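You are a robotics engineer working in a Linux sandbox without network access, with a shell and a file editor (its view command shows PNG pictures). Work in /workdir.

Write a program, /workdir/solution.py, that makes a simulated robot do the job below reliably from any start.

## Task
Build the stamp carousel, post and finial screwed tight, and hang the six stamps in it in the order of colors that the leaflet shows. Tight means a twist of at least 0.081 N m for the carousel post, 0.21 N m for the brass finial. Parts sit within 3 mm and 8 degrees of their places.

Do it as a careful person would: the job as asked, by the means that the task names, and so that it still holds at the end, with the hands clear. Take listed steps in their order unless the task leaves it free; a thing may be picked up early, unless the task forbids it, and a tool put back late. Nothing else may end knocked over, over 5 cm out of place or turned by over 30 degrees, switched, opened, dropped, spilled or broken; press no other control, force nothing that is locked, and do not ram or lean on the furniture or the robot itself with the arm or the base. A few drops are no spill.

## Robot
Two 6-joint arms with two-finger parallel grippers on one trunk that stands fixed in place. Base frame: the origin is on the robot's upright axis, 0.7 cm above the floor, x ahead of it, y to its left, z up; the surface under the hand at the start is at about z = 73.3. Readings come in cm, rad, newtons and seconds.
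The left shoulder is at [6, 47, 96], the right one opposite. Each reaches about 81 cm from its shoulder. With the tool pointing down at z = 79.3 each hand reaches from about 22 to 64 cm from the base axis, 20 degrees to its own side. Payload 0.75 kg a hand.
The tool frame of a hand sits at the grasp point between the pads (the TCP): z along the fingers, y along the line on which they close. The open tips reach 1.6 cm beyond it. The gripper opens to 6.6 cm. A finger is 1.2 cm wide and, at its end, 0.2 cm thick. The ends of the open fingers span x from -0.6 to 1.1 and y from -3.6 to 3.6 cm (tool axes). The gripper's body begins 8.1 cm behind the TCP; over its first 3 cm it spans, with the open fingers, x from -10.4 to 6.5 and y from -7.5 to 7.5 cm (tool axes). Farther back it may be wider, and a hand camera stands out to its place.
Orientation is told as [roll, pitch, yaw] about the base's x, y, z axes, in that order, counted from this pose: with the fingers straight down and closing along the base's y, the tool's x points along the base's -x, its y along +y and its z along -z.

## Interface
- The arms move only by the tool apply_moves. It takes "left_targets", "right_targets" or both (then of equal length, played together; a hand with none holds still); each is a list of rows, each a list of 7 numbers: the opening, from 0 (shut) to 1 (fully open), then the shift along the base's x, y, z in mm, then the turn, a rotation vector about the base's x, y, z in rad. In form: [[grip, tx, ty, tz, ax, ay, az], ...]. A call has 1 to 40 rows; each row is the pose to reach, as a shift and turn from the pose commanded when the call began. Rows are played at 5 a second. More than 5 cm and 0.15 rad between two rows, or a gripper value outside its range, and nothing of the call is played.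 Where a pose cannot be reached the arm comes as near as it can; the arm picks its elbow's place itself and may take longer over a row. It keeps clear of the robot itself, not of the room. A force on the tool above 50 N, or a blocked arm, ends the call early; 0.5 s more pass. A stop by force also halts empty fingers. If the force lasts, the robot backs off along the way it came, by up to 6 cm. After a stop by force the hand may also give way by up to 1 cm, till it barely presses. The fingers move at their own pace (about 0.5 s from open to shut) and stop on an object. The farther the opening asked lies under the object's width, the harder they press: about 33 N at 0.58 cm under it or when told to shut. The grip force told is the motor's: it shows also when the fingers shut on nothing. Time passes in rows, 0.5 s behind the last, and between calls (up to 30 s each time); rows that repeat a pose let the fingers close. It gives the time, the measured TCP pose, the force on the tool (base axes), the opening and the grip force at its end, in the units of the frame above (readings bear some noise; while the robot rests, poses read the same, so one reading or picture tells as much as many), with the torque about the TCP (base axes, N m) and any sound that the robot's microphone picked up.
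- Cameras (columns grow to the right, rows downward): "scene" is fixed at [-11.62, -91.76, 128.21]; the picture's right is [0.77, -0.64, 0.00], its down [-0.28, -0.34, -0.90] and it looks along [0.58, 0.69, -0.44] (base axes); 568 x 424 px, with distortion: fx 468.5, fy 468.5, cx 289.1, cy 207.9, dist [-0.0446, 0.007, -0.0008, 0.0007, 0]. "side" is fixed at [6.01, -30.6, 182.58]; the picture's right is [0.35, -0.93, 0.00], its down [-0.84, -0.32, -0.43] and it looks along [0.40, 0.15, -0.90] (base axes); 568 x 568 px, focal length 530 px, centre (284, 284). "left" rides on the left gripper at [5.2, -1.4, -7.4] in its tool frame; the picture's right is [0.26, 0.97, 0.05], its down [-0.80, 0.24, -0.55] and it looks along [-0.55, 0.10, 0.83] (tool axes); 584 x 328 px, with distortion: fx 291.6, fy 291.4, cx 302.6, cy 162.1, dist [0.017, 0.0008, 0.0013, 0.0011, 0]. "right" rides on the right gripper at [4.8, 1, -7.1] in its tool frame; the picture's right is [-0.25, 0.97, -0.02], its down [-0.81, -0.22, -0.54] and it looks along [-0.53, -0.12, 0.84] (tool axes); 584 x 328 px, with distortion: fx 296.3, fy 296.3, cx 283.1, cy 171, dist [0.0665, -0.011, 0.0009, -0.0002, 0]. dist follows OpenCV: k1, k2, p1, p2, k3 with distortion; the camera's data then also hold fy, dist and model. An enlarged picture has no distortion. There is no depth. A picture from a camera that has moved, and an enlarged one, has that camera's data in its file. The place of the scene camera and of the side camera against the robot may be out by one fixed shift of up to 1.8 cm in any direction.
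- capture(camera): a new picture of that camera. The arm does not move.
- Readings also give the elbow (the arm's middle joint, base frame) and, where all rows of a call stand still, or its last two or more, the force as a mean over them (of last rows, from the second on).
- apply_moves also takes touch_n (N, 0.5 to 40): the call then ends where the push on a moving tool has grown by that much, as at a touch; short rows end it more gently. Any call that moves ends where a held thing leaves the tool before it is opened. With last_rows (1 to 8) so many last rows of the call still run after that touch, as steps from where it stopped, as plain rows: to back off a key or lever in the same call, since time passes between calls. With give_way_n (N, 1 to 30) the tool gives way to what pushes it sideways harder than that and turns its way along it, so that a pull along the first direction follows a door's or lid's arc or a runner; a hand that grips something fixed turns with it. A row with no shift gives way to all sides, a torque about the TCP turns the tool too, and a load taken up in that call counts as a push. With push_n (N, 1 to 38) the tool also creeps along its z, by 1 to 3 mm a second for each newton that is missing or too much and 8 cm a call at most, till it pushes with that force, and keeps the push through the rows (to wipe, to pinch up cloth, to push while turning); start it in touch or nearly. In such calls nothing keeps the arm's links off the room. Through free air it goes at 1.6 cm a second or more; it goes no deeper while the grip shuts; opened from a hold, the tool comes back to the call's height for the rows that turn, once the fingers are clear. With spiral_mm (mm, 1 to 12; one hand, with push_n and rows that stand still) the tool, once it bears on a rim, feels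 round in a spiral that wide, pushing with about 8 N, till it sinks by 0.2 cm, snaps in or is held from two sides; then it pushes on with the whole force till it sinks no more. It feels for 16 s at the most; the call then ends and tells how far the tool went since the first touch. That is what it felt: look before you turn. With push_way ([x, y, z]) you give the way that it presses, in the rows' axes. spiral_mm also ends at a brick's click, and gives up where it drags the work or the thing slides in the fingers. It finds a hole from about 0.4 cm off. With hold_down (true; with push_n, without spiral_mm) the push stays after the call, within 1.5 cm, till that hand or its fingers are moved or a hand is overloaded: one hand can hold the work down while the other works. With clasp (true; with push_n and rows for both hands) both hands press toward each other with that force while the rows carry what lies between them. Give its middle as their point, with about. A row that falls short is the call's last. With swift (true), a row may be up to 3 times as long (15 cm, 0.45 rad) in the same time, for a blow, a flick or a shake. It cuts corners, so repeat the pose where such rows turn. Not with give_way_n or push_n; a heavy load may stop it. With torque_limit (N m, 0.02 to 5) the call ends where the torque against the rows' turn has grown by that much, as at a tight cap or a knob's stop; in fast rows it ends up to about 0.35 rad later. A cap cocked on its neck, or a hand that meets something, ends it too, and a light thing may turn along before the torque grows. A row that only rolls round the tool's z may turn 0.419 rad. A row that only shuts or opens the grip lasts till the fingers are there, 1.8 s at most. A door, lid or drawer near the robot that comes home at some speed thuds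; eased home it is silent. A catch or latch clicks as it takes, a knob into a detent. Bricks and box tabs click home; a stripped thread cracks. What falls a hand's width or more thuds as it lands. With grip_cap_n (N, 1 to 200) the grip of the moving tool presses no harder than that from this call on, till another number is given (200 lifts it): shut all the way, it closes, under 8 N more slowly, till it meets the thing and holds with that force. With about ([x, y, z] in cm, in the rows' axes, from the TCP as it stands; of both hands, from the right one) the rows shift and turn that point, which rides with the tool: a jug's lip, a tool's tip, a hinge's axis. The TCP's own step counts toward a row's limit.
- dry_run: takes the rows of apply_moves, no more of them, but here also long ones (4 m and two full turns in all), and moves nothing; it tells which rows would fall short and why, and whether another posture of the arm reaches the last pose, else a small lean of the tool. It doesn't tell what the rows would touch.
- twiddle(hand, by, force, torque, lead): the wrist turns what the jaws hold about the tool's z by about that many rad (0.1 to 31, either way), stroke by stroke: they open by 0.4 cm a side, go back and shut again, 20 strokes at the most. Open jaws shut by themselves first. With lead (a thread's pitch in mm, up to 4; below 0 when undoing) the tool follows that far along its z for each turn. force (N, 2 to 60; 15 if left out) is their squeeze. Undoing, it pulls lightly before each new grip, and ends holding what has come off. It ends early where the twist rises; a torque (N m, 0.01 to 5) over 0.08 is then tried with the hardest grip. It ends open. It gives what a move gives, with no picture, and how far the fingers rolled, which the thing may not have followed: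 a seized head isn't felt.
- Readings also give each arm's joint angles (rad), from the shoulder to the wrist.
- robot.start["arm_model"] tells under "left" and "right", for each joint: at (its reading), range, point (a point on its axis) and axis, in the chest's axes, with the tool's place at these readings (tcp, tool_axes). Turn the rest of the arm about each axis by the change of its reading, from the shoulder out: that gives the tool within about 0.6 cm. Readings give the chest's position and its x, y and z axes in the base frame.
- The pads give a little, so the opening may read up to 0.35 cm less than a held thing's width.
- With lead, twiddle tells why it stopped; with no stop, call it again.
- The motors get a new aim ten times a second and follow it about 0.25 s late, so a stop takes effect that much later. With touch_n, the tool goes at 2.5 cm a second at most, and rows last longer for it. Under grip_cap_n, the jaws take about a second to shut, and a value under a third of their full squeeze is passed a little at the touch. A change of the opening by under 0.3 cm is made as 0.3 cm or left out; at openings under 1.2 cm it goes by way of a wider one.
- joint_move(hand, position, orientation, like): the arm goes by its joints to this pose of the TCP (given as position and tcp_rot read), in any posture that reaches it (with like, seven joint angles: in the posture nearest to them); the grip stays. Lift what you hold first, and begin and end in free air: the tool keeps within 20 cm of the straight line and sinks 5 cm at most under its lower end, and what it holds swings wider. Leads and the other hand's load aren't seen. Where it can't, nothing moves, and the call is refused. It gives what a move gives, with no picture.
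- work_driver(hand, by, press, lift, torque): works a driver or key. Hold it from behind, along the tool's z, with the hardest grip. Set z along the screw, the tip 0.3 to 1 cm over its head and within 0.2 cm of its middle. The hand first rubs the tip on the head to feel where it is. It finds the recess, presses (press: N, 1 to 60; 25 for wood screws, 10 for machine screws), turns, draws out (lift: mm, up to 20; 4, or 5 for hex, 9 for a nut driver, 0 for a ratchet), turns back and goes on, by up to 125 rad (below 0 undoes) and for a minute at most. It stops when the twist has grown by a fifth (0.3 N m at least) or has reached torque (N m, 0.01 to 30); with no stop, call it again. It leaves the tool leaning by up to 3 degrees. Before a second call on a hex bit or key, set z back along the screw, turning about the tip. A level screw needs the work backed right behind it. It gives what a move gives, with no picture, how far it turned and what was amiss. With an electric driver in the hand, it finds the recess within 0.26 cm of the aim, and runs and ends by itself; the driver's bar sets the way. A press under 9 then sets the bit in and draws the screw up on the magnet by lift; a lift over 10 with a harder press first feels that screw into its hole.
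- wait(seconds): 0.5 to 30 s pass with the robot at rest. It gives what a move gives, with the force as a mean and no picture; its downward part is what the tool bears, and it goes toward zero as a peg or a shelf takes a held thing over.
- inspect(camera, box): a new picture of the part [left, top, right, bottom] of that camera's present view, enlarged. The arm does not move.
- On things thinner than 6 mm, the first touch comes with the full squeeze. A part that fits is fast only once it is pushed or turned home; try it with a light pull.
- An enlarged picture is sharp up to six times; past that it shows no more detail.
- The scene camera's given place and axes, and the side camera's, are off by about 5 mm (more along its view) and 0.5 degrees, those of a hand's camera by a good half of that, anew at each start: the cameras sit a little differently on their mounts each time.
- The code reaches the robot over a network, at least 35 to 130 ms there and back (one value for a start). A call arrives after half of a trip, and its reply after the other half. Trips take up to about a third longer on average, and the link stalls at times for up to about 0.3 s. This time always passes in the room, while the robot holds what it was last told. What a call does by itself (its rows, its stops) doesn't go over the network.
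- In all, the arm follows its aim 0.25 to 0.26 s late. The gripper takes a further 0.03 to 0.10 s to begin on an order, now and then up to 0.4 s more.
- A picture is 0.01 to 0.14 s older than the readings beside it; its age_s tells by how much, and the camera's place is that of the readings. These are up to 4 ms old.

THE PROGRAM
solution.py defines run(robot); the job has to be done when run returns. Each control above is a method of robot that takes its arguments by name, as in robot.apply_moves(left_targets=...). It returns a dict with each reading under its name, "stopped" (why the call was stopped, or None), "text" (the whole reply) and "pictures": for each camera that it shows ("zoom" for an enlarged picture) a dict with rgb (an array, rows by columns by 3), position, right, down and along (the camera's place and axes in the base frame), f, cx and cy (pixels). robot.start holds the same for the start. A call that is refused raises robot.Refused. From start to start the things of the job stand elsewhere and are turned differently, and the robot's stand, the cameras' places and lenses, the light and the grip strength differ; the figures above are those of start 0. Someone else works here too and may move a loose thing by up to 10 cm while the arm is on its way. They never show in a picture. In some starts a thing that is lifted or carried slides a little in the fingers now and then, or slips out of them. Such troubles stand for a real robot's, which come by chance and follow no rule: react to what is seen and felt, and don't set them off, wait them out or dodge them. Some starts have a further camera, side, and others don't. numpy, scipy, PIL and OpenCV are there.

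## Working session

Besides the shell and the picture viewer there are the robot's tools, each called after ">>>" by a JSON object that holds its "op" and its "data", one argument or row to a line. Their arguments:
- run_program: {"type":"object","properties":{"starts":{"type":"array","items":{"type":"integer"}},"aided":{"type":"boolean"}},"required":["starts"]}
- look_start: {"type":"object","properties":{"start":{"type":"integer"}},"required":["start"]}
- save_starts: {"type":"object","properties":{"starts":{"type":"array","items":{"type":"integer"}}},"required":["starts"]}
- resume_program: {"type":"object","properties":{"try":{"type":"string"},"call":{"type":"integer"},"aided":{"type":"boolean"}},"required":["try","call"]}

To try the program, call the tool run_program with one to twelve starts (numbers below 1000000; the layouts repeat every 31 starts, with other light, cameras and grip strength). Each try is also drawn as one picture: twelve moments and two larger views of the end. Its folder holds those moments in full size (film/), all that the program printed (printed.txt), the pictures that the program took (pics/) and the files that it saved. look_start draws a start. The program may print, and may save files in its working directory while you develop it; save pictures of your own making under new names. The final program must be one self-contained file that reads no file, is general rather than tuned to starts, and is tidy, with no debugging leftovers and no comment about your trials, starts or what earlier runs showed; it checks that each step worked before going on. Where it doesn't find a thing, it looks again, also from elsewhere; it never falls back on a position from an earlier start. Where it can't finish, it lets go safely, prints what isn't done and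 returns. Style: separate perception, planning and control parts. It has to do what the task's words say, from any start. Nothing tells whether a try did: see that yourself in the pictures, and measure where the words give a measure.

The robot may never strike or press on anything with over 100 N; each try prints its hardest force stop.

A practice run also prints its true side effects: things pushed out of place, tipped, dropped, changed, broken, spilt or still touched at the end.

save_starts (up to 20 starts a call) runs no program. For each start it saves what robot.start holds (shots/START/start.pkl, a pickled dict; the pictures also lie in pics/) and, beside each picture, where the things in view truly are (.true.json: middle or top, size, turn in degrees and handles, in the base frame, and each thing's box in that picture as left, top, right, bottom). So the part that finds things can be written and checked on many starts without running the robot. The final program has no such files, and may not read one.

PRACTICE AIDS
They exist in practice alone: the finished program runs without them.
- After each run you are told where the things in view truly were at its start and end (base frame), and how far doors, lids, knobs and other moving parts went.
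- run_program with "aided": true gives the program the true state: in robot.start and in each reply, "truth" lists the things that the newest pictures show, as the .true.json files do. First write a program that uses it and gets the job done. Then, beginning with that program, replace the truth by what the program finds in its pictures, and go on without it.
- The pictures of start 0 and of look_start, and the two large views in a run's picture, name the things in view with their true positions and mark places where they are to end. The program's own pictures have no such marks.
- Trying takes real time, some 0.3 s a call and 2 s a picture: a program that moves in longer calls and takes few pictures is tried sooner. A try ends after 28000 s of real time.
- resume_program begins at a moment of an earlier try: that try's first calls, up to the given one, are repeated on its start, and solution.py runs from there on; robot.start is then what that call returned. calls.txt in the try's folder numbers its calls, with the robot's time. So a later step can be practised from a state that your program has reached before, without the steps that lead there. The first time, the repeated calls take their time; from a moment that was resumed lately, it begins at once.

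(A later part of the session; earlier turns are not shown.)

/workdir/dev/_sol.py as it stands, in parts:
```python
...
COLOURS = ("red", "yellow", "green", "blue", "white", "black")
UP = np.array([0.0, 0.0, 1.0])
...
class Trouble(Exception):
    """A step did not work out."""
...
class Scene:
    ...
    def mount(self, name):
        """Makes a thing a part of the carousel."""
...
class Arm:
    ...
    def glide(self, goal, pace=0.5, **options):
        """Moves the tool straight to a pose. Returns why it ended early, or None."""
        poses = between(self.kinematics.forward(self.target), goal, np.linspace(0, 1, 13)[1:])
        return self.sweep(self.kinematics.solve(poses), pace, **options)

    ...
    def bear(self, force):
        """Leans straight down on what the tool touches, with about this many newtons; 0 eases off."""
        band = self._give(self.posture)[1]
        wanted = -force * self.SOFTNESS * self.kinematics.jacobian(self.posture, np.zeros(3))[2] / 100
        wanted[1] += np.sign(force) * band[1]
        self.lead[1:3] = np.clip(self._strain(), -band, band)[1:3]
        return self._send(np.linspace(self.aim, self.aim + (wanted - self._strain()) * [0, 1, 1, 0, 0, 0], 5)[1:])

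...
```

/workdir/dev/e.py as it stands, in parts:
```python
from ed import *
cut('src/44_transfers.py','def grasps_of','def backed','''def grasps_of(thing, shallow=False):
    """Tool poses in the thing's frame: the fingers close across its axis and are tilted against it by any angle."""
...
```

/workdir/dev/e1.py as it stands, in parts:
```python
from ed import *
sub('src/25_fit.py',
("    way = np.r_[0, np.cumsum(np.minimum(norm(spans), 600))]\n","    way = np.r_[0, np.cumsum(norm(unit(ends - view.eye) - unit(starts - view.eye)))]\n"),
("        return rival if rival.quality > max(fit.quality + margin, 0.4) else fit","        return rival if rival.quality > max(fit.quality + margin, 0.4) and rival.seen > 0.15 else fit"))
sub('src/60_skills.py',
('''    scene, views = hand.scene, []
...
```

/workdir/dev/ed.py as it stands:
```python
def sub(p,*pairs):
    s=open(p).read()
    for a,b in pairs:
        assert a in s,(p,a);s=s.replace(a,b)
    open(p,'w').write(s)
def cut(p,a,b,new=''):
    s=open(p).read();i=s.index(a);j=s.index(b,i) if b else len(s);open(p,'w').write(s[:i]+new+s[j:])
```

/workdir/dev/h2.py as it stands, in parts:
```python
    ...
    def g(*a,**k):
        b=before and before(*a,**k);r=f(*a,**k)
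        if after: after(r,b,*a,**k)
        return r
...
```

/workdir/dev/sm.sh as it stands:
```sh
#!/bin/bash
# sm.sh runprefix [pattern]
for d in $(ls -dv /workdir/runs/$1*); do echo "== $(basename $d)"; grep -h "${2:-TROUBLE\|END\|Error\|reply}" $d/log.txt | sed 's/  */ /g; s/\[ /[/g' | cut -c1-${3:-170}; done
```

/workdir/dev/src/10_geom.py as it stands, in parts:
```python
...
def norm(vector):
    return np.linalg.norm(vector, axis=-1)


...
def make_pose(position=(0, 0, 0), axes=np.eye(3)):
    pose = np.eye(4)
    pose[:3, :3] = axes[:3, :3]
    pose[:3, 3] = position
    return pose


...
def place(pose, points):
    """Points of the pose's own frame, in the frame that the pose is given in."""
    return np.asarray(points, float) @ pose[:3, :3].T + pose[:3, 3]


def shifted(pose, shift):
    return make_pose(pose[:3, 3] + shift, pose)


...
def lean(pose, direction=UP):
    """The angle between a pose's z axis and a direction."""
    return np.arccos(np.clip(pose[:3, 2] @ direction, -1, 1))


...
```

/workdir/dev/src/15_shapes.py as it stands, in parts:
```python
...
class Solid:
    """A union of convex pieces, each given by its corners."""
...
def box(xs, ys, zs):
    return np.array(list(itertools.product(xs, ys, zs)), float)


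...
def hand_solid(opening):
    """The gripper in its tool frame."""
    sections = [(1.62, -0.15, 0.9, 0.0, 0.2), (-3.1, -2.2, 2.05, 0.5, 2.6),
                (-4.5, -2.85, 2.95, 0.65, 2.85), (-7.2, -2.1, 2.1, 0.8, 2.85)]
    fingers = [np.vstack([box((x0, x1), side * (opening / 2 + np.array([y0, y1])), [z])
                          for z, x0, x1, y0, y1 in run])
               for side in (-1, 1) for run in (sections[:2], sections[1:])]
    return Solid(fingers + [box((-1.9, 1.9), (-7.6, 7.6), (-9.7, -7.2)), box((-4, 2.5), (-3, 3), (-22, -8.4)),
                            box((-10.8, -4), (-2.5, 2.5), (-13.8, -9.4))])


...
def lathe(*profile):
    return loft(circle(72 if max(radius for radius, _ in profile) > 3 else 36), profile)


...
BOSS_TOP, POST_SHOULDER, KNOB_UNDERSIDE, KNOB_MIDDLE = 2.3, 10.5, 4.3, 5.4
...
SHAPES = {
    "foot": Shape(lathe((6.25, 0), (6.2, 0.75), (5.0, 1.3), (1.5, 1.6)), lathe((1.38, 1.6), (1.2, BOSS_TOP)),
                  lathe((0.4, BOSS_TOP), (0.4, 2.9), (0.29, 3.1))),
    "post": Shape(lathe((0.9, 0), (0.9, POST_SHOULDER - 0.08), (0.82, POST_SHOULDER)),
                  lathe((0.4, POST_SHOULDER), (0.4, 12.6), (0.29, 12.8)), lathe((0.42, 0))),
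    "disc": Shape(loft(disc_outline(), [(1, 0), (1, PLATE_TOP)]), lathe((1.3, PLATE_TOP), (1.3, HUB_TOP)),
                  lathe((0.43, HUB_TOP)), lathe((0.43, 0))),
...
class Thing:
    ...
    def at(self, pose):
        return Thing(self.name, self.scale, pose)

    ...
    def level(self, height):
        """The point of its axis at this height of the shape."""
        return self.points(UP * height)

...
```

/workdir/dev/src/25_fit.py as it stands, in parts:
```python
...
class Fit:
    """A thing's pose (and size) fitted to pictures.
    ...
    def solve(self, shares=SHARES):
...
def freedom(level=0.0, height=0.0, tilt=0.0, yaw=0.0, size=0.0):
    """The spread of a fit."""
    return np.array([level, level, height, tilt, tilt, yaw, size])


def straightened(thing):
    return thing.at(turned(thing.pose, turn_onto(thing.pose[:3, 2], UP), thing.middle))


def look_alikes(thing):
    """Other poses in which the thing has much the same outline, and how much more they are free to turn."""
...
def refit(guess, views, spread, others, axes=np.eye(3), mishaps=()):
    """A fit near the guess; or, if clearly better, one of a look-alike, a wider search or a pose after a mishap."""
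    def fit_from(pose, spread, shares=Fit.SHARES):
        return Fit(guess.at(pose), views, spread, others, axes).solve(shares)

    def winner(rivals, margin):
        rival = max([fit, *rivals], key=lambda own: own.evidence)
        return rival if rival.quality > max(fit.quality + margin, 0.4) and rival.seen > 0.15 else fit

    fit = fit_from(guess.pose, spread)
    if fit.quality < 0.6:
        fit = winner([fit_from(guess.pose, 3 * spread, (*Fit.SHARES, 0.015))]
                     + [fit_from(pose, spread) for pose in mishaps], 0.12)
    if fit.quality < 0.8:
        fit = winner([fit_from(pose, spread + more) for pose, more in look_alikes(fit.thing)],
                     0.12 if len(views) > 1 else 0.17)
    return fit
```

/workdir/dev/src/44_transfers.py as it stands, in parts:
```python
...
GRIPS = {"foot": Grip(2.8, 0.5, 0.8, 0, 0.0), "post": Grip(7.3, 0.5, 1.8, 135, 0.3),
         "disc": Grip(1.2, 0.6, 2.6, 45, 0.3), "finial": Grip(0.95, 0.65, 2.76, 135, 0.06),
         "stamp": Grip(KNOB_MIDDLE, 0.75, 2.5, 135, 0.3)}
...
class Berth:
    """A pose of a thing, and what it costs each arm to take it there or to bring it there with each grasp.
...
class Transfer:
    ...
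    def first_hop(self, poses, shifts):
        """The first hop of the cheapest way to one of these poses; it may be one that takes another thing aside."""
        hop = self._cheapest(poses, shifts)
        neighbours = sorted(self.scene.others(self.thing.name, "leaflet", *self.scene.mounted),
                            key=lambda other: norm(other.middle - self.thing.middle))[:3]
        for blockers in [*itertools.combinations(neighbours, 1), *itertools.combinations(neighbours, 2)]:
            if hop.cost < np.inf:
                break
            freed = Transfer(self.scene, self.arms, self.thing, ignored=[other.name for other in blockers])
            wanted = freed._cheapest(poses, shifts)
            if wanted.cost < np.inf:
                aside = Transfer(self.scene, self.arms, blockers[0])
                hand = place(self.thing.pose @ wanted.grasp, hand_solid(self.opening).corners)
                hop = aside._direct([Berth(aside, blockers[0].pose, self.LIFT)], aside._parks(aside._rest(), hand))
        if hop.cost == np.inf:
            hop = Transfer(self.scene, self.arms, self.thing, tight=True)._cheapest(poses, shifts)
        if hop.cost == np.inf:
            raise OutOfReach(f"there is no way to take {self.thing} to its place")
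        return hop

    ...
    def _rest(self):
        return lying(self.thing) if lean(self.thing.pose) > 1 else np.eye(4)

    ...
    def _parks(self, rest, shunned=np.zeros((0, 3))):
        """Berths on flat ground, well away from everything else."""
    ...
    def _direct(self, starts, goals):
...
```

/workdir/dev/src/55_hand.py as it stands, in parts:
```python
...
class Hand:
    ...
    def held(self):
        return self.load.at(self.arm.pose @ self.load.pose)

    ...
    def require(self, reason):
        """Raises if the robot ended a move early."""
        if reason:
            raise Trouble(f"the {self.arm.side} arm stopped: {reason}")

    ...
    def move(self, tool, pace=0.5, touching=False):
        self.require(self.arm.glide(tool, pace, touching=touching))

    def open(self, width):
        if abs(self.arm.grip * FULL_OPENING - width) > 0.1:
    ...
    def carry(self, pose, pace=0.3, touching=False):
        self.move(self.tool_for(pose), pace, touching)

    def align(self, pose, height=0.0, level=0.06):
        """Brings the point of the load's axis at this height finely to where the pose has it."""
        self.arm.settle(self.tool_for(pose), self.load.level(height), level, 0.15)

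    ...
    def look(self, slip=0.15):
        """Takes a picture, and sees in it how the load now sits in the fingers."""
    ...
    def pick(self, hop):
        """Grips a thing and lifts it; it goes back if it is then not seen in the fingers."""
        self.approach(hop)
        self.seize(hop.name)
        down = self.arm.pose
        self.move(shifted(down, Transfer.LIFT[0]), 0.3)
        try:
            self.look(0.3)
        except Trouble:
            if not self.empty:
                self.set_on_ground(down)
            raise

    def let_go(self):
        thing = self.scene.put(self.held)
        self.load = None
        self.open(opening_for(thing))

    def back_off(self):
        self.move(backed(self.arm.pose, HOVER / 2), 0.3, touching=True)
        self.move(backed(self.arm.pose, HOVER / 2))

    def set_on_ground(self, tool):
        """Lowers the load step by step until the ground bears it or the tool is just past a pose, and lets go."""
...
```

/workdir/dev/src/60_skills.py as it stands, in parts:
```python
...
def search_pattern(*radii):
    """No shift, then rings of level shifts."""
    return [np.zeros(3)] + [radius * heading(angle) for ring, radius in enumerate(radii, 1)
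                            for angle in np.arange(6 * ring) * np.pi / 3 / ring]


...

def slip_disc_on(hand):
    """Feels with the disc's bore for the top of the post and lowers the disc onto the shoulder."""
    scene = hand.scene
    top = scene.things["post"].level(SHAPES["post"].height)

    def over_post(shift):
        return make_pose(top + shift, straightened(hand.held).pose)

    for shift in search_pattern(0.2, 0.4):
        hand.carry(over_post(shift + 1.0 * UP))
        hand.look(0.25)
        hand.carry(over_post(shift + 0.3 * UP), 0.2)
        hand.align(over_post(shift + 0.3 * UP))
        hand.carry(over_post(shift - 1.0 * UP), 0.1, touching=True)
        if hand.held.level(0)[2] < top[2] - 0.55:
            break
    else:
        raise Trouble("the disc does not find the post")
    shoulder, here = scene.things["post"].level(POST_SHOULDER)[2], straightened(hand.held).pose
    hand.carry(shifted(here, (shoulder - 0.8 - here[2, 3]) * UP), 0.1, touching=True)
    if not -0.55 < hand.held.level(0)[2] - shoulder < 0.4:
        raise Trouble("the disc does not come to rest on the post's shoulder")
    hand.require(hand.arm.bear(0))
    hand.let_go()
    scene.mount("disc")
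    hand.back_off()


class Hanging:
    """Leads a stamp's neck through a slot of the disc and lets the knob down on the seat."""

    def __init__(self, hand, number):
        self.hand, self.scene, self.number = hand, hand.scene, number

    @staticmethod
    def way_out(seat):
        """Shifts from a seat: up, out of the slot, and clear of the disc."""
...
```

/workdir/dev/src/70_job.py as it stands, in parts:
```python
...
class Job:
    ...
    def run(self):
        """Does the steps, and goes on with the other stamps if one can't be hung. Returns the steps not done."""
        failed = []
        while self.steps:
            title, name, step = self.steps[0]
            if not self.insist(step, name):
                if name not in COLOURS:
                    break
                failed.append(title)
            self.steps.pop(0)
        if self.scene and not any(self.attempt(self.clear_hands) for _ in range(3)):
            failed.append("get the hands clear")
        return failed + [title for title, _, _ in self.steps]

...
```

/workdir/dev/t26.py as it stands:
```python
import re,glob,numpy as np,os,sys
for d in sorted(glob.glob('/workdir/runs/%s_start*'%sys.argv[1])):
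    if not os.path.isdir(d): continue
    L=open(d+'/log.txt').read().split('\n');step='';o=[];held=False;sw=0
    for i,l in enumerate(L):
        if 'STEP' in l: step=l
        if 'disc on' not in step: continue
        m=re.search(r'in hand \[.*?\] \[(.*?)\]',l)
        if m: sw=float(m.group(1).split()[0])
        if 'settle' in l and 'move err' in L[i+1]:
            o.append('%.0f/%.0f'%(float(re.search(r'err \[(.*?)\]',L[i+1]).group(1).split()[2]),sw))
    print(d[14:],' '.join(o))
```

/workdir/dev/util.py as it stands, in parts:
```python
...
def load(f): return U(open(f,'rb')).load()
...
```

```bash
cd /workdir/dev && cat > e2.py <<'E'
from ed import *
sub('src/15_shapes.py',
('''                    lathe((0.42, 0))),
    "stamp"''','''                    lathe((1.38, 1.45)), lathe((0.42, 0))),
    "stamp"'''),
('''    return Solid(fingers + [box((-1.9, 1.9), (-7.6, 7.6), (-9.7, -7.2)), box((-4, 2.5), (-3, 3), (-22, -8.4)),
                            box((-10.8, -4), (-2.5, 2.5), (-13.8, -9.4))])''',
'''    wrist = np.vstack([box((-4.7, 4.7), (-2, 2), (-21, -12.5)), box((-2, 2), (-4.7, 4.7), (-21, -12.5))])
    return Solid(fingers + [box((-1.9, 1.9), (-7.6, 7.6), (-9.7, -7.2)), box((-4, 2.5), (-3, 3), (-13, -8.4)),
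                            box((-10.8, -4), (-2.5, 2.5), (-13.8, -9.4)), wrist])'''))
sub('src/25_fit.py',("    if fit.quality < 0.8:\n","    if fit.quality < 0.8 and spread[3:6].any():\n"))
sub('src/44_transfers.py',
('''                hand = place(self.thing.pose @ wanted.grasp, hand_solid(self.opening).corners)
                hop = aside._direct([Berth(aside, blockers[0].pose, self.LIFT)], aside._parks(aside._rest(), hand))
''','''                taken = np.vstack([place(pose @ wanted.grasp, hand_solid(self.opening).corners)
                                   for pose in (self.thing.pose, wanted.goal)] + [blockers[0].skin])
                hop = aside._direct([Berth(aside, blockers[0].pose, self.LIFT)], aside._parks(aside._rest(), taken))
'''))
sub('src/55_hand.py',
('''        self.require(self.arm.glide(tool, pace, touching=touching))
''','''        self.require(self.arm.glide(tool, pace, touching=touching))
        self.require(not touching and norm((tool - self.arm.pose)[:3, 3]) > 1.2 and "something is in its way")
'''),
('''                self.set_on_ground(down)
            raise
''','''                self.set_on_ground(down)
            raise
        self._trim_camera()

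    def _trim_camera(self):
        """The fingers hold the load right between them; if the picture says otherwise, the camera's seat is out."""
        correction = np.array([0, -0.7, 0]) * np.clip(self.load.level(GRIPS[self.load.kind].height), -0.2, 0.2)
        self.arm.errors.values[6:9] += correction @ self.arm.mount[:3, :3]
        self.load.pose = shifted(self.load.pose, correction)
'''))
cut('src/60_skills.py','def slip_disc_on','class Hanging','''def find_post(hand):
    """Feels for the top of the post with the bore of the disc that is in the fingers."""
    top, axis = hand.scene.things["post"].level(SHAPES["post"].height), hand.load.pose[:3, 2]

    def over_post(shift):
        return make_pose(top + shift, straightened(hand.held).pose)

    for shift in search_pattern(0.2, 0.4):
        hand.carry(over_post(shift + 1.0 * UP))
        hand.look(0.25)
        if lean(hand.load.pose, axis) > 0.45:
            break
        hand.carry(over_post(shift + 0.3 * UP), 0.2)
        hand.align(over_post(shift + 0.3 * UP))
        hand.carry(over_post(shift - 0.65 * UP), 0.1, touching=True)
        if hand.held.level(0)[2] < top[2] - 0.25:
            return
    raise Trouble("the disc does not find the post")


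def lower_disc(hand):
    """Slides the disc down the post onto the shoulder, and levels it anew where it sticks."""
    shoulder = hand.scene.things["post"].level(POST_SHOULDER)[2]
    for _ in range(8):
        here = straightened(hand.held).pose
        hand.carry(shifted(here, -0.9 * UP), 0.1, touching=True)
        height = hand.held.level(0)[2]
        if height < shoulder - 0.55:
            break
        if height > here[2, 3] - 0.35:
            hand.require(hand.arm.bear(0))
            if height < shoulder + 0.35:
                hand.let_go()
                hand.scene.mount("disc")
                return hand.back_off()
            hand.look(0.25)
    raise Trouble("the disc does not come to rest on the post's shoulder")


''')
sub('src/70_job.py',("            slip_disc_on(hand)\n","            find_post(hand)\n            lower_disc(hand)\n"),
("                if name not in COLOURS:\n","                if failed or name not in COLOURS:\n"))
E
python3 e2.py; grep -n "def lean" -A4 src/10_geom.py; ./build.sh h_log.py h2.py; cat > t27.py <<'E'
from util import *
# finial: upright versus tilted fits in recorded single views
for r in sorted(glob.glob('/workdir/runs/035_start*')):
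    if not os.path.isdir(r): continue
    V=load(r+'/views.pkl');n=0;o=[]
    for v in V:
        F=[t for t in getattr(v,'fits',[]) if t.name=='finial']
        if F and (n<5 or v.number==591):
            n+=1;v.carried=[];sp=freedom(.5,.15,0,.05)
            f=Fit(F[0],[v],sp).solve();g=max([Fit(F[0].at(p),[v],sp+m).solve() for p,m in look_alikes(f.thing)],key=lambda x:x.evidence)
            o.append('%d: %.2f/%.2f(%d)'%(v.number,f.quality,g.quality,np.degrees(lean(g.thing.pose))))
    print(r[-7:],' '.join(o))
E
OMP_NUM_THREADS=1 python3 t27.py; OMP_NUM_THREADS=1 python3 t13.py 2>&1 | tail -12 | cut -c1-220
```

```text
68:def lean(pose, direction=UP):
69-    """The angle between a pose's z axis and a direction."""
70-    return np.arccos(np.clip(pose[:3, 2] @ direction, -1, 1))
71-
72-
2573 /workdir/solution.py
start10 307: 0.80/0.79(13) 311: 0.83/0.75(31) 315: 0.70/0.79(33) 318: 0.78/0.78(30) 321: 0.70/0.74(37)
start11 467: 0.83/0.81(12) 471: 0.81/0.82(29) 476: 0.81/0.85(27) 480: 0.84/0.80(28) 483: 0.80/0.74(30)
start12 436: 0.84/0.81(14) 440: 0.76/0.68(28) 444: 0.79/0.84(27) 448: 0.73/0.78(32) 451: 0.71/0.61(27)
start14 437: 0.59/0.80(19) 442: 0.62/0.57(19) 446: 0.68/0.56(50) 504: 0.66/0.69(61) 508: 0.70/0.56(66) 591: 0.81/0.78(13)
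start23 312: 0.78/0.85(2) 316: 0.44/0.40(38) 322: 0.39/0.35(24) 325: 0.40/0.34(18) 336: 0.76/0.78(48) 591: 0.78/0.85(35)
_start7 421: 0.82/0.87(44) 425: 0.77/0.74(28) 429: 0.82/0.84(28) 433: 0.86/0.82(28) 436: 0.71/0.68(29)
_start8 377: 0.86/0.87(0) 381: 0.84/0.71(33) 386: 0.84/0.87(27) 389: 0.80/0.73(31) 392: 0.72/0.62(26)
_start9 
```

```bash
cd /workdir/dev && cat t13.py | head -30; ls -d ../runs/033*
```

```text
from util import *
cv2.setNumThreads(1);setattr(Job,"<lambda>",print);Job.put_disc_on=Job.get_to_know=print
_acc=Search.accept
def acc(s,fits,n,least):
    r=_acc(s,fits,n,least)
    if fits: EV.append('%s%s'%(fits[0].thing.kind[:3],np.array(sorted([f.evidence for f in fits if f.thing in r])[::-1])))
    rest=[f.evidence for f in fits if not any(map(f.thing.overlaps,s.known))]
    if rest: EV[-1]+='/%.2f'%max(rest)
    return r
Search.accept=acc
_c=Survey._colour;Survey._colour=lambda s,t,p:(lambda r:(t.kind=="finial" and EV.append(int(r.sum())),r)[1])(_c(s,t,p))
for n in map(int,sys.argv[1:]):
    job,first,views,T=load('/workdir/runs/033_start%d/mess.pkl'%n);sc=job.scene;sc.first_views=first;sc.last_seen=dict(sc.things)
    for V in (views[:14],):
        EV=[];t0=time.time();ls=dict(sc.last_seen);m=Survey(sc,V).run(True);sc.last_seen=ls
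        print(n,len(V),'%.0fs'%(time.time()-t0),[(k,T[LONG[k]]['centre']) for k in m],' '.join('%s %.1f/%d/%d'%(k[:3],norm(t.middle-truthpose(T,k)),np.degrees(lean(t.pose)),T[LONG[k]]['tilt']) for k,t in sc.things.items() if k in LONG));print('    ',*EV,flush=True)
../runs/033_start12
../runs/033_start13
../runs/033_start15
../runs/033_start16
../runs/033_start20
../runs/033_start22
```

>>> {"op": "run_program", "data": {
  "starts": [23,9,15,16,18,19,20,21],
  "aided": true
}}

```text
start 23: the program ran to its end; ended at 1311 s after 917 calls; force stops 0; side effects: none; picture: runs/038_start23/film.png
truly, at the start (base frame, cm): carousel foot middle [52.6, -2.7, 75.1], turned -118.0 degrees; stamp holder disc middle [67.0, -38.0, 74.9], turned -25.0 degrees; red office stamp middle [40.7, 21.7, 76.9], turned -107.0 degrees; yellow office stamp middle [55.5, 42.0, 77.5], turned 161.0 degrees; green office stamp middle [53.4, 15.7, 76.9], turned -102.0 degrees; blue office stamp middle [46.2, 41.5, 77.5], turned -124.0 degrees; white office stamp middle [54.0, 24.1, 77.5], turned -52.0 degrees; black office stamp middle [62.7, 40.8, 77.5], turned -70.0 degrees; carousel post middle [50.0, -25.1, 80.5], turned -73.0 degrees; brass finial middle [69.6, -22.1, 75.1], turned 19.0 degrees; stamp board middle [56.6, 30.9, 73.8], turned -85.0 degrees; carousel board middle [58.6, -31.3, 74.3], turned -89.0 degrees
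truly, at the end (base frame, cm): carousel foot middle [45.2, -10.6, 75.1], turned -46.0 degrees; stamp holder disc middle [45.2, -10.6, 87.2], turned 78.0 degrees; red office stamp middle [49.0, -14.1, 85.8], turned -130.0 degrees; yellow office stamp middle [50.1, -9.0, 85.8], turned -72.0 degrees; green office stamp middle [46.3, -5.4, 85.8], turned 164.0 degrees; blue office stamp middle [41.3, -7.1, 85.8], turned 47.0 degrees; white office stamp middle [40.3, -12.2, 85.8], turned -72.0 degrees; black office stamp middle [44.1, -15.7, 85.8], turned 168.0 degrees; carousel post middle [45.2, -10.6, 82.3], turned 169.0 degrees; brass finial middle [45.2, -10.6, 89.0], turned -176.0 degrees; stamp board middle [56.6, 31.0, 73.8], turned -85.0 degrees; carousel board middle [58.6, -31.3, 74.3], turned -89.0 degrees
left: []

start 9: the program ran to its end; ended at 1022 s after 724 calls; force stops 0; side effects: none; picture: runs/038_start9/film.png
truly, at the start (base frame, cm): carousel foot middle [39.7, -8.8, 76.1], turned -50.0 degrees; stamp holder disc middle [51.0, -30.7, 75.8], turned 33.0 degrees; white office stamp middle [42.4, 11.6, 78.0], turned -162.0 degrees; yellow office stamp middle [53.4, 14.5, 78.6], turned 19.0 degrees; green office stamp middle [34.2, 13.1, 78.0], turned -145.0 degrees; blue office stamp middle [37.7, 21.6, 78.0], turned 118.0 degrees; red office stamp middle [69.1, 27.9, 75.7], turned 136.0 degrees; black office stamp middle [60.3, 25.5, 78.6], turned 113.0 degrees; carousel post middle [38.1, -35.4, 81.9], turned 62.0 degrees; brass finial middle [48.1, -48.1, 76.1], turned 104.0 degrees
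truly, at the end (base frame, cm): carousel foot middle [38.4, -9.2, 76.1], turned -81.0 degrees; stamp holder disc middle [38.4, -9.2, 89.1], turned 7.0 degrees; white office stamp middle [36.2, -14.4, 87.5], turned 157.0 degrees; yellow office stamp middle [41.8, -13.6, 87.5], turned 36.0 degrees; green office stamp middle [44.0, -8.6, 87.5], turned -83.0 degrees; blue office stamp middle [40.6, -4.0, 87.5], turned 157.0 degrees; red office stamp middle [35.1, -4.8, 87.5], turned 38.0 degrees; black office stamp middle [32.9, -9.9, 87.5], turned 96.0 degrees; carousel post middle [38.4, -9.2, 83.9], turned 164.0 degrees; brass finial middle [38.4, -9.2, 91.0], turned 31.0 degrees; carousel board middle [43.2, -45.7, 75.2], turned -96.0 degrees
left: []

start 15: the program ran to its end; ended at 1403 s after 979 calls; force stops 0; side effects: none; picture: runs/038_start15/film.png
truly, at the start (base frame, cm): carousel foot middle [41.4, 4.0, 74.9], turned 153.0 degrees; stamp holder disc middle [49.9, -42.7, 74.8], turned -33.0 degrees; white office stamp middle [52.6, 33.2, 77.2], turned 150.0 degrees; yellow office stamp middle [34.2, 13.3, 74.6], turned -154.0 degrees; green office stamp middle [25.3, 31.3, 76.7], turned 81.0 degrees; blue office stamp middle [46.5, 40.2, 77.2], turned -165.0 degrees; red office stamp middle [42.6, 29.1, 77.2], turned 33.0 degrees; black office stamp middle [26.2, 24.0, 76.7], turned 53.0 degrees; carousel post middle [37.6, -20.7, 80.2], turned -83.0 degrees; brass finial middle [38.7, -27.5, 75.0], turned 155.0 degrees; stamp board middle [42.6, 30.3, 73.7], turned -85.0 degrees; carousel board middle [44.2, -31.7, 74.2], turned -109.0 degrees; carousel leaflet middle [70.0, -6.2, 86.7], turned -86.0 degrees
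truly, at the end (base frame, cm): carousel foot middle [35.5, -3.6, 74.9], turned 144.0 degrees; stamp holder disc middle [35.5, -3.6, 86.6], turned 144.0 degrees; white office stamp middle [34.9, -8.6, 85.2], turned 174.0 degrees; yellow office stamp middle [39.5, -6.5, 85.2], turned -126.0 degrees; green office stamp middle [40.1, -1.5, 85.2], turned 114.0 degrees; blue office stamp middle [36.1, 1.4, 85.2], turned 174.0 degrees; red office stamp middle [31.4, -0.6, 85.2], turned 54.0 degrees; black office stamp middle [31.0, -5.6, 85.2], turned -65.0 degrees; carousel post middle [35.5, -3.6, 81.9], turned 70.0 degrees; brass finial middle [35.5, -3.6, 88.3], turned -134.0 degrees; carousel board middle [44.2, -31.7, 74.2], turned -109.0 degrees; stamp board middle [42.6, 30.3, 73.7], turned -85.0 degrees
Trouble the disc does not come to rest on the post's shoulder
Trouble the disc does not come to rest on the post's shoulder
left: []

start 16: the program ran to its end; ended at 1143 s after 840 calls; force stops 0; side effects: none; picture: runs/038_start16/film.png
truly, at the start (base frame, cm): carousel foot middle [45.4, -11.0, 75.3], turned -33.0 degrees; stamp holder disc middle [49.0, -49.9, 75.1], turned 123.0 degrees; white office stamp middle [41.0, 33.6, 77.6], turned -18.0 degrees; yellow office stamp middle [44.9, 36.1, 77.6], turned -38.0 degrees; green office stamp middle [30.8, 30.4, 77.6], turned -8.0 degrees; blue office stamp middle [57.6, 14.9, 77.0], turned -140.0 degrees; red office stamp middle [41.1, 15.8, 77.6], turned -77.0 degrees; black office stamp middle [57.9, 26.2, 77.0], turned 114.0 degrees; carousel post middle [44.3, -32.7, 80.6], turned -82.0 degrees; brass finial middle [28.2, -44.7, 74.7], turned -61.0 degrees; stamp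 board middle [40.2, 26.7, 74.0], turned -86.0 degrees; carousel leaflet middle [72.6, -8.9, 87.0], turned -90.0 degrees
truly, at the end (base frame, cm): carousel foot middle [33.0, -7.1, 75.3], turned -50.0 degrees; stamp holder disc middle [32.9, -7.2, 87.1], turned 155.0 degrees; white office stamp middle [28.6, -10.1, 85.7], turned 125.0 degrees; yellow office stamp middle [33.4, -12.3, 85.7], turned 5.0 degrees; green office stamp middle [37.6, -9.4, 85.7], turned -115.0 degrees; blue office stamp middle [37.1, -4.3, 85.7], turned 125.0 degrees; red office stamp middle [32.5, -2.1, 85.7], turned -176.0 degrees; black office stamp middle [28.2, -4.9, 85.7], turned 63.0 degrees; carousel post middle [33.0, -7.1, 82.4], turned -176.0 degrees; brass finial middle [33.0, -7.1, 88.9], turned 41.0 degrees; carousel board middle [48.8, -43.2, 74.5], turned -104.0 degrees; stamp board middle [40.2, 26.7, 74.0], turned -86.0 degrees
left: []

start 18: the program ran to its end; ended at 1120 s after 799 calls; force stops 0; side effects: none; picture: runs/038_start18/film.png
truly, at the start (base frame, cm): carousel foot middle [39.6, 2.3, 76.2], turned 152.0 degrees; stamp holder disc middle [49.4, -18.7, 76.1], turned 122.0 degrees; white office stamp middle [52.8, 31.8, 78.5], turned -4.0 degrees; yellow office stamp middle [45.7, 45.3, 78.5], turned 36.0 degrees; green office stamp middle [33.3, 44.2, 78.5], turned -87.0 degrees; blue office stamp middle [34.5, 33.1, 78.5], turned -142.0 degrees; red office stamp middle [58.9, 40.8, 77.9], turned -82.0 degrees; black office stamp middle [60.8, 22.9, 77.9], turned 159.0 degrees; carousel post middle [37.5, -32.5, 81.4], turned -4.0 degrees; brass finial middle [47.7, -43.4, 76.2], turned 142.0 degrees; stamp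 board middle [44.1, 36.0, 75.0], turned -93.0 degrees; carousel board middle [50.6, -32.2, 75.4], turned -41.0 degrees; carousel leaflet middle [78.1, 10.9, 88.0], turned -84.0 degrees
truly, at the end (base frame, cm): carousel foot middle [38.5, -6.1, 76.2], turned 136.0 degrees; stamp holder disc middle [38.5, -6.1, 87.8], turned 146.0 degrees; white office stamp middle [38.2, -11.0, 86.4], turned -5.0 degrees; yellow office stamp middle [42.6, -8.9, 86.4], turned 54.0 degrees; green office stamp middle [43.0, -3.8, 86.4], turned -61.0 degrees; blue office stamp middle [38.8, -1.0, 86.4], turned 176.0 degrees; red office stamp middle [34.4, -3.3, 86.4], turned -125.0 degrees; black office stamp middle [34.0, -8.2, 86.4], turned 114.0 degrees; carousel post middle [38.5, -6.1, 83.1], turned -127.0 degrees; brass finial middle [38.5, -6.1, 89.5], turned -19.0 degrees; stamp board middle [44.1, 36.0, 75.0], turned -93.0 degrees; carousel board middle [50.6, -32.2, 75.4], turned -41.0 degrees
left: []

start 19: the program ran to its end; ended at 1350 s after 996 calls; force stops 0; side effects: none; picture: runs/038_start19/film.png
truly, at the start (base frame, cm): carousel foot middle [47.9, -7.6, 75.7], turned -50.0 degrees; stamp holder disc middle [57.0, -41.7, 75.5], turned -35.0 degrees; red office stamp middle [36.6, 11.4, 77.6], turned -31.0 degrees; yellow office stamp middle [57.1, 27.9, 77.6], turned -107.0 degrees; green office stamp middle [33.8, 24.7, 78.2], turned 102.0 degrees; blue office stamp middle [51.4, 39.6, 77.6], turned -18.0 degrees; white office stamp middle [38.5, 29.3, 78.2], turned 63.0 degrees; black office stamp middle [28.5, 31.7, 77.6], turned -173.0 degrees; carousel post middle [39.2, -29.1, 81.4], turned -71.0 degrees; brass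 finial middle [40.5, -47.1, 75.7], turned -6.0 degrees; stamp board middle [43.5, 25.4, 74.3], turned -91.0 degrees; carousel board middle [48.9, -35.0, 74.8], turned -84.0 degrees; carousel leaflet middle [73.6, 6.2, 87.3], turned -83.0 degrees
truly, at the end (base frame, cm): carousel foot middle [37.2, -6.5, 75.7], turned -51.0 degrees; stamp holder disc middle [37.1, -6.4, 88.4], turned -66.0 degrees; red office stamp middle [33.9, -10.9, 86.9], turned -36.0 degrees; yellow office stamp middle [39.4, -11.4, 86.9], turned -156.0 degrees; green office stamp middle [42.5, -6.9, 86.9], turned 84.0 degrees; blue office stamp middle [40.3, -2.0, 86.9], turned -35.0 degrees; white office stamp middle [34.9, -1.5, 86.9], turned 25.0 degrees; black office stamp middle [31.7, -5.9, 86.9], turned 84.0 degrees; carousel post middle [37.2, -6.5, 83.3], turned -57.0 degrees; brass finial middle [37.2, -6.5, 90.3], turned 31.0 degrees; carousel board middle [48.7, -35.1, 74.8], turned -84.0 degrees; stamp board middle [43.5, 25.4, 74.3], turned -91.0 degrees
Trouble the disc does not come to rest on the post's shoulder
left: []

start 20: the program ran to its end; ended at 1314 s after 928 calls; force stops 0; side effects: none; picture: runs/038_start20/film.png
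truly, at the start (base frame, cm): carousel foot middle [48.4, -8.4, 75.1], turned 50.0 degrees; stamp holder disc middle [56.1, -43.8, 75.0], turned 60.0 degrees; red office stamp middle [40.4, 23.2, 77.6], turned 124.0 degrees; yellow office stamp middle [55.2, 35.6, 77.0], turned 155.0 degrees; green office stamp middle [32.7, 24.1, 77.6], turned -115.0 degrees; blue office stamp middle [48.2, 37.2, 77.0], turned -73.0 degrees; white office stamp middle [52.3, 9.6, 77.0], turned -111.0 degrees; black office stamp middle [26.8, 4.5, 77.0], turned 69.0 degrees; carousel post middle [40.4, -30.0, 80.8], turned -65.0 degrees; brass finial middle [58.7, -31.8, 75.2], turned -115.0 degrees; stamp board middle [40.7, 22.5, 73.8], turned -83.0 degrees; carousel board middle [48.8, -40.0, 74.3], turned -86.0 degrees
truly, at the end (base frame, cm): carousel foot middle [34.6, -7.9, 75.1], turned 40.0 degrees; stamp holder disc middle [34.6, -7.9, 87.9], turned 29.0 degrees; red office stamp middle [29.9, -10.5, 86.3], turned 119.0 degrees; yellow office stamp middle [34.6, -13.5, 86.3], turned 179.0 degrees; green office stamp middle [39.3, -10.7, 86.3], turned 57.0 degrees; blue office stamp middle [39.4, -5.2, 86.3], turned -61.0 degrees; white office stamp middle [34.7, -2.4, 86.3], turned 178.0 degrees; black office stamp middle [30.0, -5.1, 86.3], turned 59.0 degrees; carousel post middle [34.6, -7.9, 82.7], turned 44.0 degrees; brass finial middle [34.6, -7.9, 89.7], turned -74.0 degrees; carousel board middle [48.8, -40.0, 74.3], turned -86.0 degrees; stamp board middle [40.7, 22.5, 73.8], turned -83.0 degrees
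Trouble the foot is not where it was seen
Trouble the disc does not come to rest on the post's shoulder
left: []

start 21: the program ran to its end; ended at 1325 s after 946 calls; force stops 0; side effects: none; picture: runs/038_start21/film.png
truly, at the start (base frame, cm): carousel foot middle [45.5, -6.7, 75.1], turned 129.0 degrees; stamp holder disc middle [33.2, -42.6, 74.9], turned -74.0 degrees; red office stamp middle [30.1, 33.8, 74.7], turned -133.0 degrees; yellow office stamp middle [31.5, 13.0, 76.9], turned 105.0 degrees; green office stamp middle [48.8, 10.7, 76.9], turned 80.0 degrees; blue office stamp middle [48.7, 31.3, 77.4], turned -122.0 degrees; white office stamp middle [36.7, 13.4, 74.7], turned 122.0 degrees; black office stamp middle [37.3, 28.5, 77.4], turned -13.0 degrees; carousel post middle [39.8, -25.3, 80.4], turned -3.0 degrees; brass finial middle [44.8, -28.9, 75.1], turned -77.0 degrees; carousel board middle [43.1, -36.1, 74.3], turned -110.0 degrees; stamp board middle [44.4, 27.4, 73.8], turned -101.0 degrees; carousel leaflet middle [71.8, -15.1, 86.8], turned -96.0 degrees
truly, at the end (base frame, cm): carousel foot middle [34.5, -6.4, 75.1], turned 116.0 degrees; stamp holder disc middle [34.5, -6.4, 87.1], turned -93.0 degrees; red office stamp middle [34.2, -11.6, 85.7], turned -3.0 degrees; yellow office stamp middle [38.8, -9.2, 85.7], turned 58.0 degrees; green office stamp middle [39.1, -4.0, 85.7], turned -63.0 degrees; blue office stamp middle [34.8, -1.3, 85.7], turned 177.0 degrees; white office stamp middle [30.2, -3.6, 85.7], turned -124.0 degrees; black office stamp middle [29.9, -8.7, 85.7], turned -64.0 degrees; carousel post middle [34.5, -6.4, 82.3], turned 117.0 degrees; brass finial middle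 [34.5, -6.4, 88.9], turned -140.0 degrees; carousel board middle [43.0, -36.1, 74.3], turned -110.0 degrees; stamp board middle [44.4, 27.4, 73.8], turned -101.0 degrees
left: []
```

```bash
cd /workdir/dev && ./sm.sh 038 "TROUBLE\|Error\|heard\|leant" 110; python3 t26.py 038; for s in 15 19 20; do grep -B14 -m1 "does not come to rest" ../runs/038_start$s/log.txt | tr -s ' ' | cut -c1-150; echo; done
```

```text
== 038_start9
== 038_start15
[352] TROUBLE the disc does not come to rest on the post's shoulder
[464] TROUBLE the disc does not come to rest on the post's shoulder
== 038_start16
== 038_start18
== 038_start19
[399] TROUBLE the disc does not come to rest on the post's shoulder
== 038_start20
[164] TROUBLE the foot is not where it was seen
[431] TROUBLE the disc does not come to rest on the post's shoulder
== 038_start21
== 038_start23
[617] TROUBLE there is no way to take the green stamp to its place
[804] TROUBLE there is no way to take the white stamp to its place
038_start15 1/0 -1/-3 -0/-0 0/-1 -0/11
038_start16 -1/-0
038_start18 1/-11
038_start19 -1/-11 1/-19 8/-0 8/-1 8/-1 8/-2 8/-2 1/-2
038_start20 -0/-11 -1/-19 1/-32
038_start21 1/12
038_start23 -0/-22
038_start9 -0/-11
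[344] fit q0.39 s0.6 disc p[34.66 -5. 87.49] lean[-0.09 -0.24] yaw117 s0.962 d [-0. 0. 0.] vsT [3 0 2] Tyaw 35 tilt 0
[344] in hand [0.32 0. 1.33] [ -1.7 0.1 -57.3] w 2.43
[345] move err [0.8 0.7 9. ] right p[34.9 -4.65 89.97] lean[1.05 2.28] F[-13.3 -19.5 7.3] M[ 0.24 -0.01 -0.04] w2.43 g33
[346] bear 0 moved [0.4 0.5 0.1] right p[34.94 -4.6 89.98] lean[1.18 2.27] F[-1.7 -1.3 -6.4] M[-0.14 0.19 -0.02] w2.43 g33
[348] fit q0.81 s0.6 disc p[34.79 -4.85 87.51] lean[-0.02 0.25] yaw95 s0.962 d [-0. -0.1 -0. ] vsT [3 0 2] Tyaw 35 tilt 0
[348] in hand [0.32 0. 1.33] [ -2.7 0.1 -57.2] w 2.43
[349] move err [0.5 0.5 8.9] right p[34.99 -4.55 89.96] lean[1.49 2.82] F[-0.6 1.5 16.9] M[-0.17 0.21 -0.05] w2.43 g33
[350] bear 0 moved [1.2 2.1 3.1] right p[35.12 -4.35 90.27] lean[1.93 3.62] F[ 5. 8.9 -4.2] M[-0.3 0.26 -0.03] w2.43 g33
[352] fit q0.80 s0.6 disc p[35.04 -4.53 88.04] lean[-0.71 -0.75] yaw95 s0.962 d [-0. -0. 0.] vsT [3 0 2] Tyaw 35 tilt 1
[352] fit q0.39 s0.6 disc p[35.04 -4.53 88.04] lean[-0.68 -0.7 ] yaw73 s0.962 d [-0. 0. 0.] vsT [3 0 2] Tyaw 35 tilt 1
[352] fit q0.47 s0.6 disc p[35.04 -4.53 88.04] lean[-0.69 -0.68] yaw84 s0.962 d [-0. -0. 0.] vsT [3 0 2] Tyaw 35 tilt 1
[352] fit q0.40 s0.6 disc p[35.05 -4.53 88.03] lean[-0.62 -0.65] yaw109 s0.962 d [ 0. 0. -0.] vsT [3 0 2] Tyaw 35 tilt 1
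[352] fit q0.43 s0.6 disc p[35.04 -4.53 88.04] lean[-0.62 -0.69] yaw118 s0.962 d [ 0. 0. -0.] vsT [3 0 2] Tyaw 35 tilt 1
[352] in hand [0.32 0. 1.33] [ -3.2 0.2 -57.2] w 2.43
[352] TROUBLE the disc does not come to rest on the post's shoulder

[395] fit q0.79 s0.5 disc p[36.49 -6.51 89.48] lean[0.09 0.14] yaw61 s1.047 d [-0.1 -0.1 0.1] vsT [-5 -7 3] Tyaw 2 tilt 0
[395] fit q0.47 s0.5 disc p[36.49 -6.5 89.48] lean[0.15 0.19] yaw38 s1.047 d [0. 0. 0.] vsT [-5 -7 3] Tyaw 2 tilt 0
[395] fit q0.48 s0.5 disc p[36.49 -6.51 89.49] lean[0.14 0.07] yaw48 s1.047 d [-0. -0. 0.] vsT [-5 -7 3] Tyaw 2 tilt 0
[395] fit q0.56 s0.5 disc p[36.49 -6.5 89.49] lean[0.17 0.17] yaw73 s1.047 d [-0. 0. 0.] vsT [-5 -7 3] Tyaw 2 tilt 0
[395] fit q0.37 s0.5 disc p[36.49 -6.51 89.48] lean[0.11 0.22] yaw85 s1.047 d [-0. -0. -0.1] vsT [-5 -7 3] Tyaw 2 tilt 0
[395] in hand [ 0.46 -0.01 1.13] [-18.1 -0.4 -54.4] w 2.6
[396] move err [ 0.1 -0.1 8.1] right p[36.53 -6.42 91.87] lean[13.28 13.29] F[ 0.1 0. 17.5] M[-0.68 0.49 -0.05] w2.60 g33
[397] bear 0 moved [-0.2 0.6 0.7] right p[36.51 -6.36 91.94] lean[13.3 13.49] F[ 0.2 -0.1 -5.6] M[-0.05 0.01 0. ] w2.60 g33
[399] fit q0.77 s0.5 disc p[36.47 -6.45 89.5 ] lean[0.33 0.33] yaw62 s1.047 d [-0.1 -0.1 0.1] vsT [-5 -7 2] Tyaw 2 tilt 1
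[399] fit q0.35 s0.5 disc p[36.47 -6.45 89.5 ] lean[0.3 0.21] yaw38 s1.047 d [-0. -0.1 0. ] vsT [-5 -7 2] Tyaw 2 tilt 1
[399] fit q0.48 s0.4 disc p[36.47 -6.45 89.5 ] lean[0.28 0.36] yaw50 s1.047 d [-0. 0. 0.] vsT [-5 -7 2] Tyaw 2 tilt 1
[399] fit q0.53 s0.5 disc p[36.47 -6.45 89.5 ] lean[0.3 0.29] yaw73 s1.047 d [-0. -0. 0.] vsT [-5 -7 2] Tyaw 2 tilt 1
[399] fit q0.43 s0.5 disc p[36.47 -6.44 89.49] lean[0.24 0.33] yaw85 s1.047 d [-0. 0. -0.1] vsT [-5 -7 2] Tyaw 2 tilt 1
[399] in hand [ 0.47 -0.02 1.11] [-19.3 -0.4 -53.9] w 2.6
[399] TROUBLE the disc does not come to rest on the post's shoulder

[423] fit q0.52 s0.5 disc p[34.44 -7.48 88.58] lean[-0.44 -0.51] yaw114 s1.045 d [0. 0. 0.] vsT [-3 -5 -3] Tyaw 91 tilt 1
[423] in hand [0.6 0. 1.64] [-17.9 0.1 -54.4] w 2.58
[424] move err [-0.2 -1. 8.6] right p[34.46 -7.55 91.54] lean[13. 13.26] F[ -6.7 -10.1 10.8] M[ 0.1 -0.02 0.03] w2.58 g33
[425] bear 0 moved [-0. 0.1 0.4] right p[34.46 -7.54 91.58] lean[13.03 13.29] F[ 6.7 7.4 -1. ] M[-0.19 0.21 -0.04] w2.58 g33
[427] fit q0.80 s0.5 disc p[34.42 -7.54 88.57] lean[-0.51 -0.47] yaw91 s1.045 d [-0. -0. 0.] vsT [-3 -5 -2] Tyaw 91 tilt 1
[427] fit q0.52 s0.5 disc p[34.43 -7.54 88.57] lean[-0.49 -0.37] yaw68 s1.045 d [0. 0. 0.] vsT [-3 -5 -2] Tyaw 91 tilt 1
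[427] fit q0.48 s0.5 disc p[34.44 -7.54 88.56] lean[-0.39 -0.45] yaw79 s1.045 d [ 0.2 0. -0.1] vsT [-3 -5 -2] Tyaw 91 tilt 1
[427] fit q0.58 s0.4 disc p[34.43 -7.55 88.57] lean[-0.59 -0.55] yaw102 s1.045 d [ 0.1 -0. 0. ] vsT [-3 -6 -2] Tyaw 91 tilt 1
[427] fit q0.53 s0.5 disc p[34.43 -7.54 88.57] lean[-0.46 -0.41] yaw114 s1.045 d [0.1 0. 0. ] vsT [-3 -5 -2] Tyaw 91 tilt 1
[427] in hand [0.6 0. 1.64] [-17.9 0.1 -54.4] w 2.58
[428] move err [0.3 0.5 8.6] right p[34.5 -7.48 91.54] lean[13.02 13.61] F[-3.5 -2. 14.5] M[-0.13 -0.05 0.04] w2.58 g33
[429] bear 0 moved [-0.2 -0.4 0.3] right p[34.48 -7.52 91.57] lean[12.87 13.6 ] F[ 1.5 2.4 -2.7] M[-0.41 0.25 0. ] w2.58 g33
[431] fit q0.83 s0.5 disc p[34.45 -7.49 88.57] lean[ 0.18 -0.16] yaw91 s1.045 d [-0.1 -0.1 0. ] vsT [-2 -5 -3] Tyaw 91 tilt 0
[431] in hand [0.6 0.01 1.63] [-18.8 0.1 -54.1] w 2.58
[431] TROUBLE the disc does not come to rest on the post's shoulder
```

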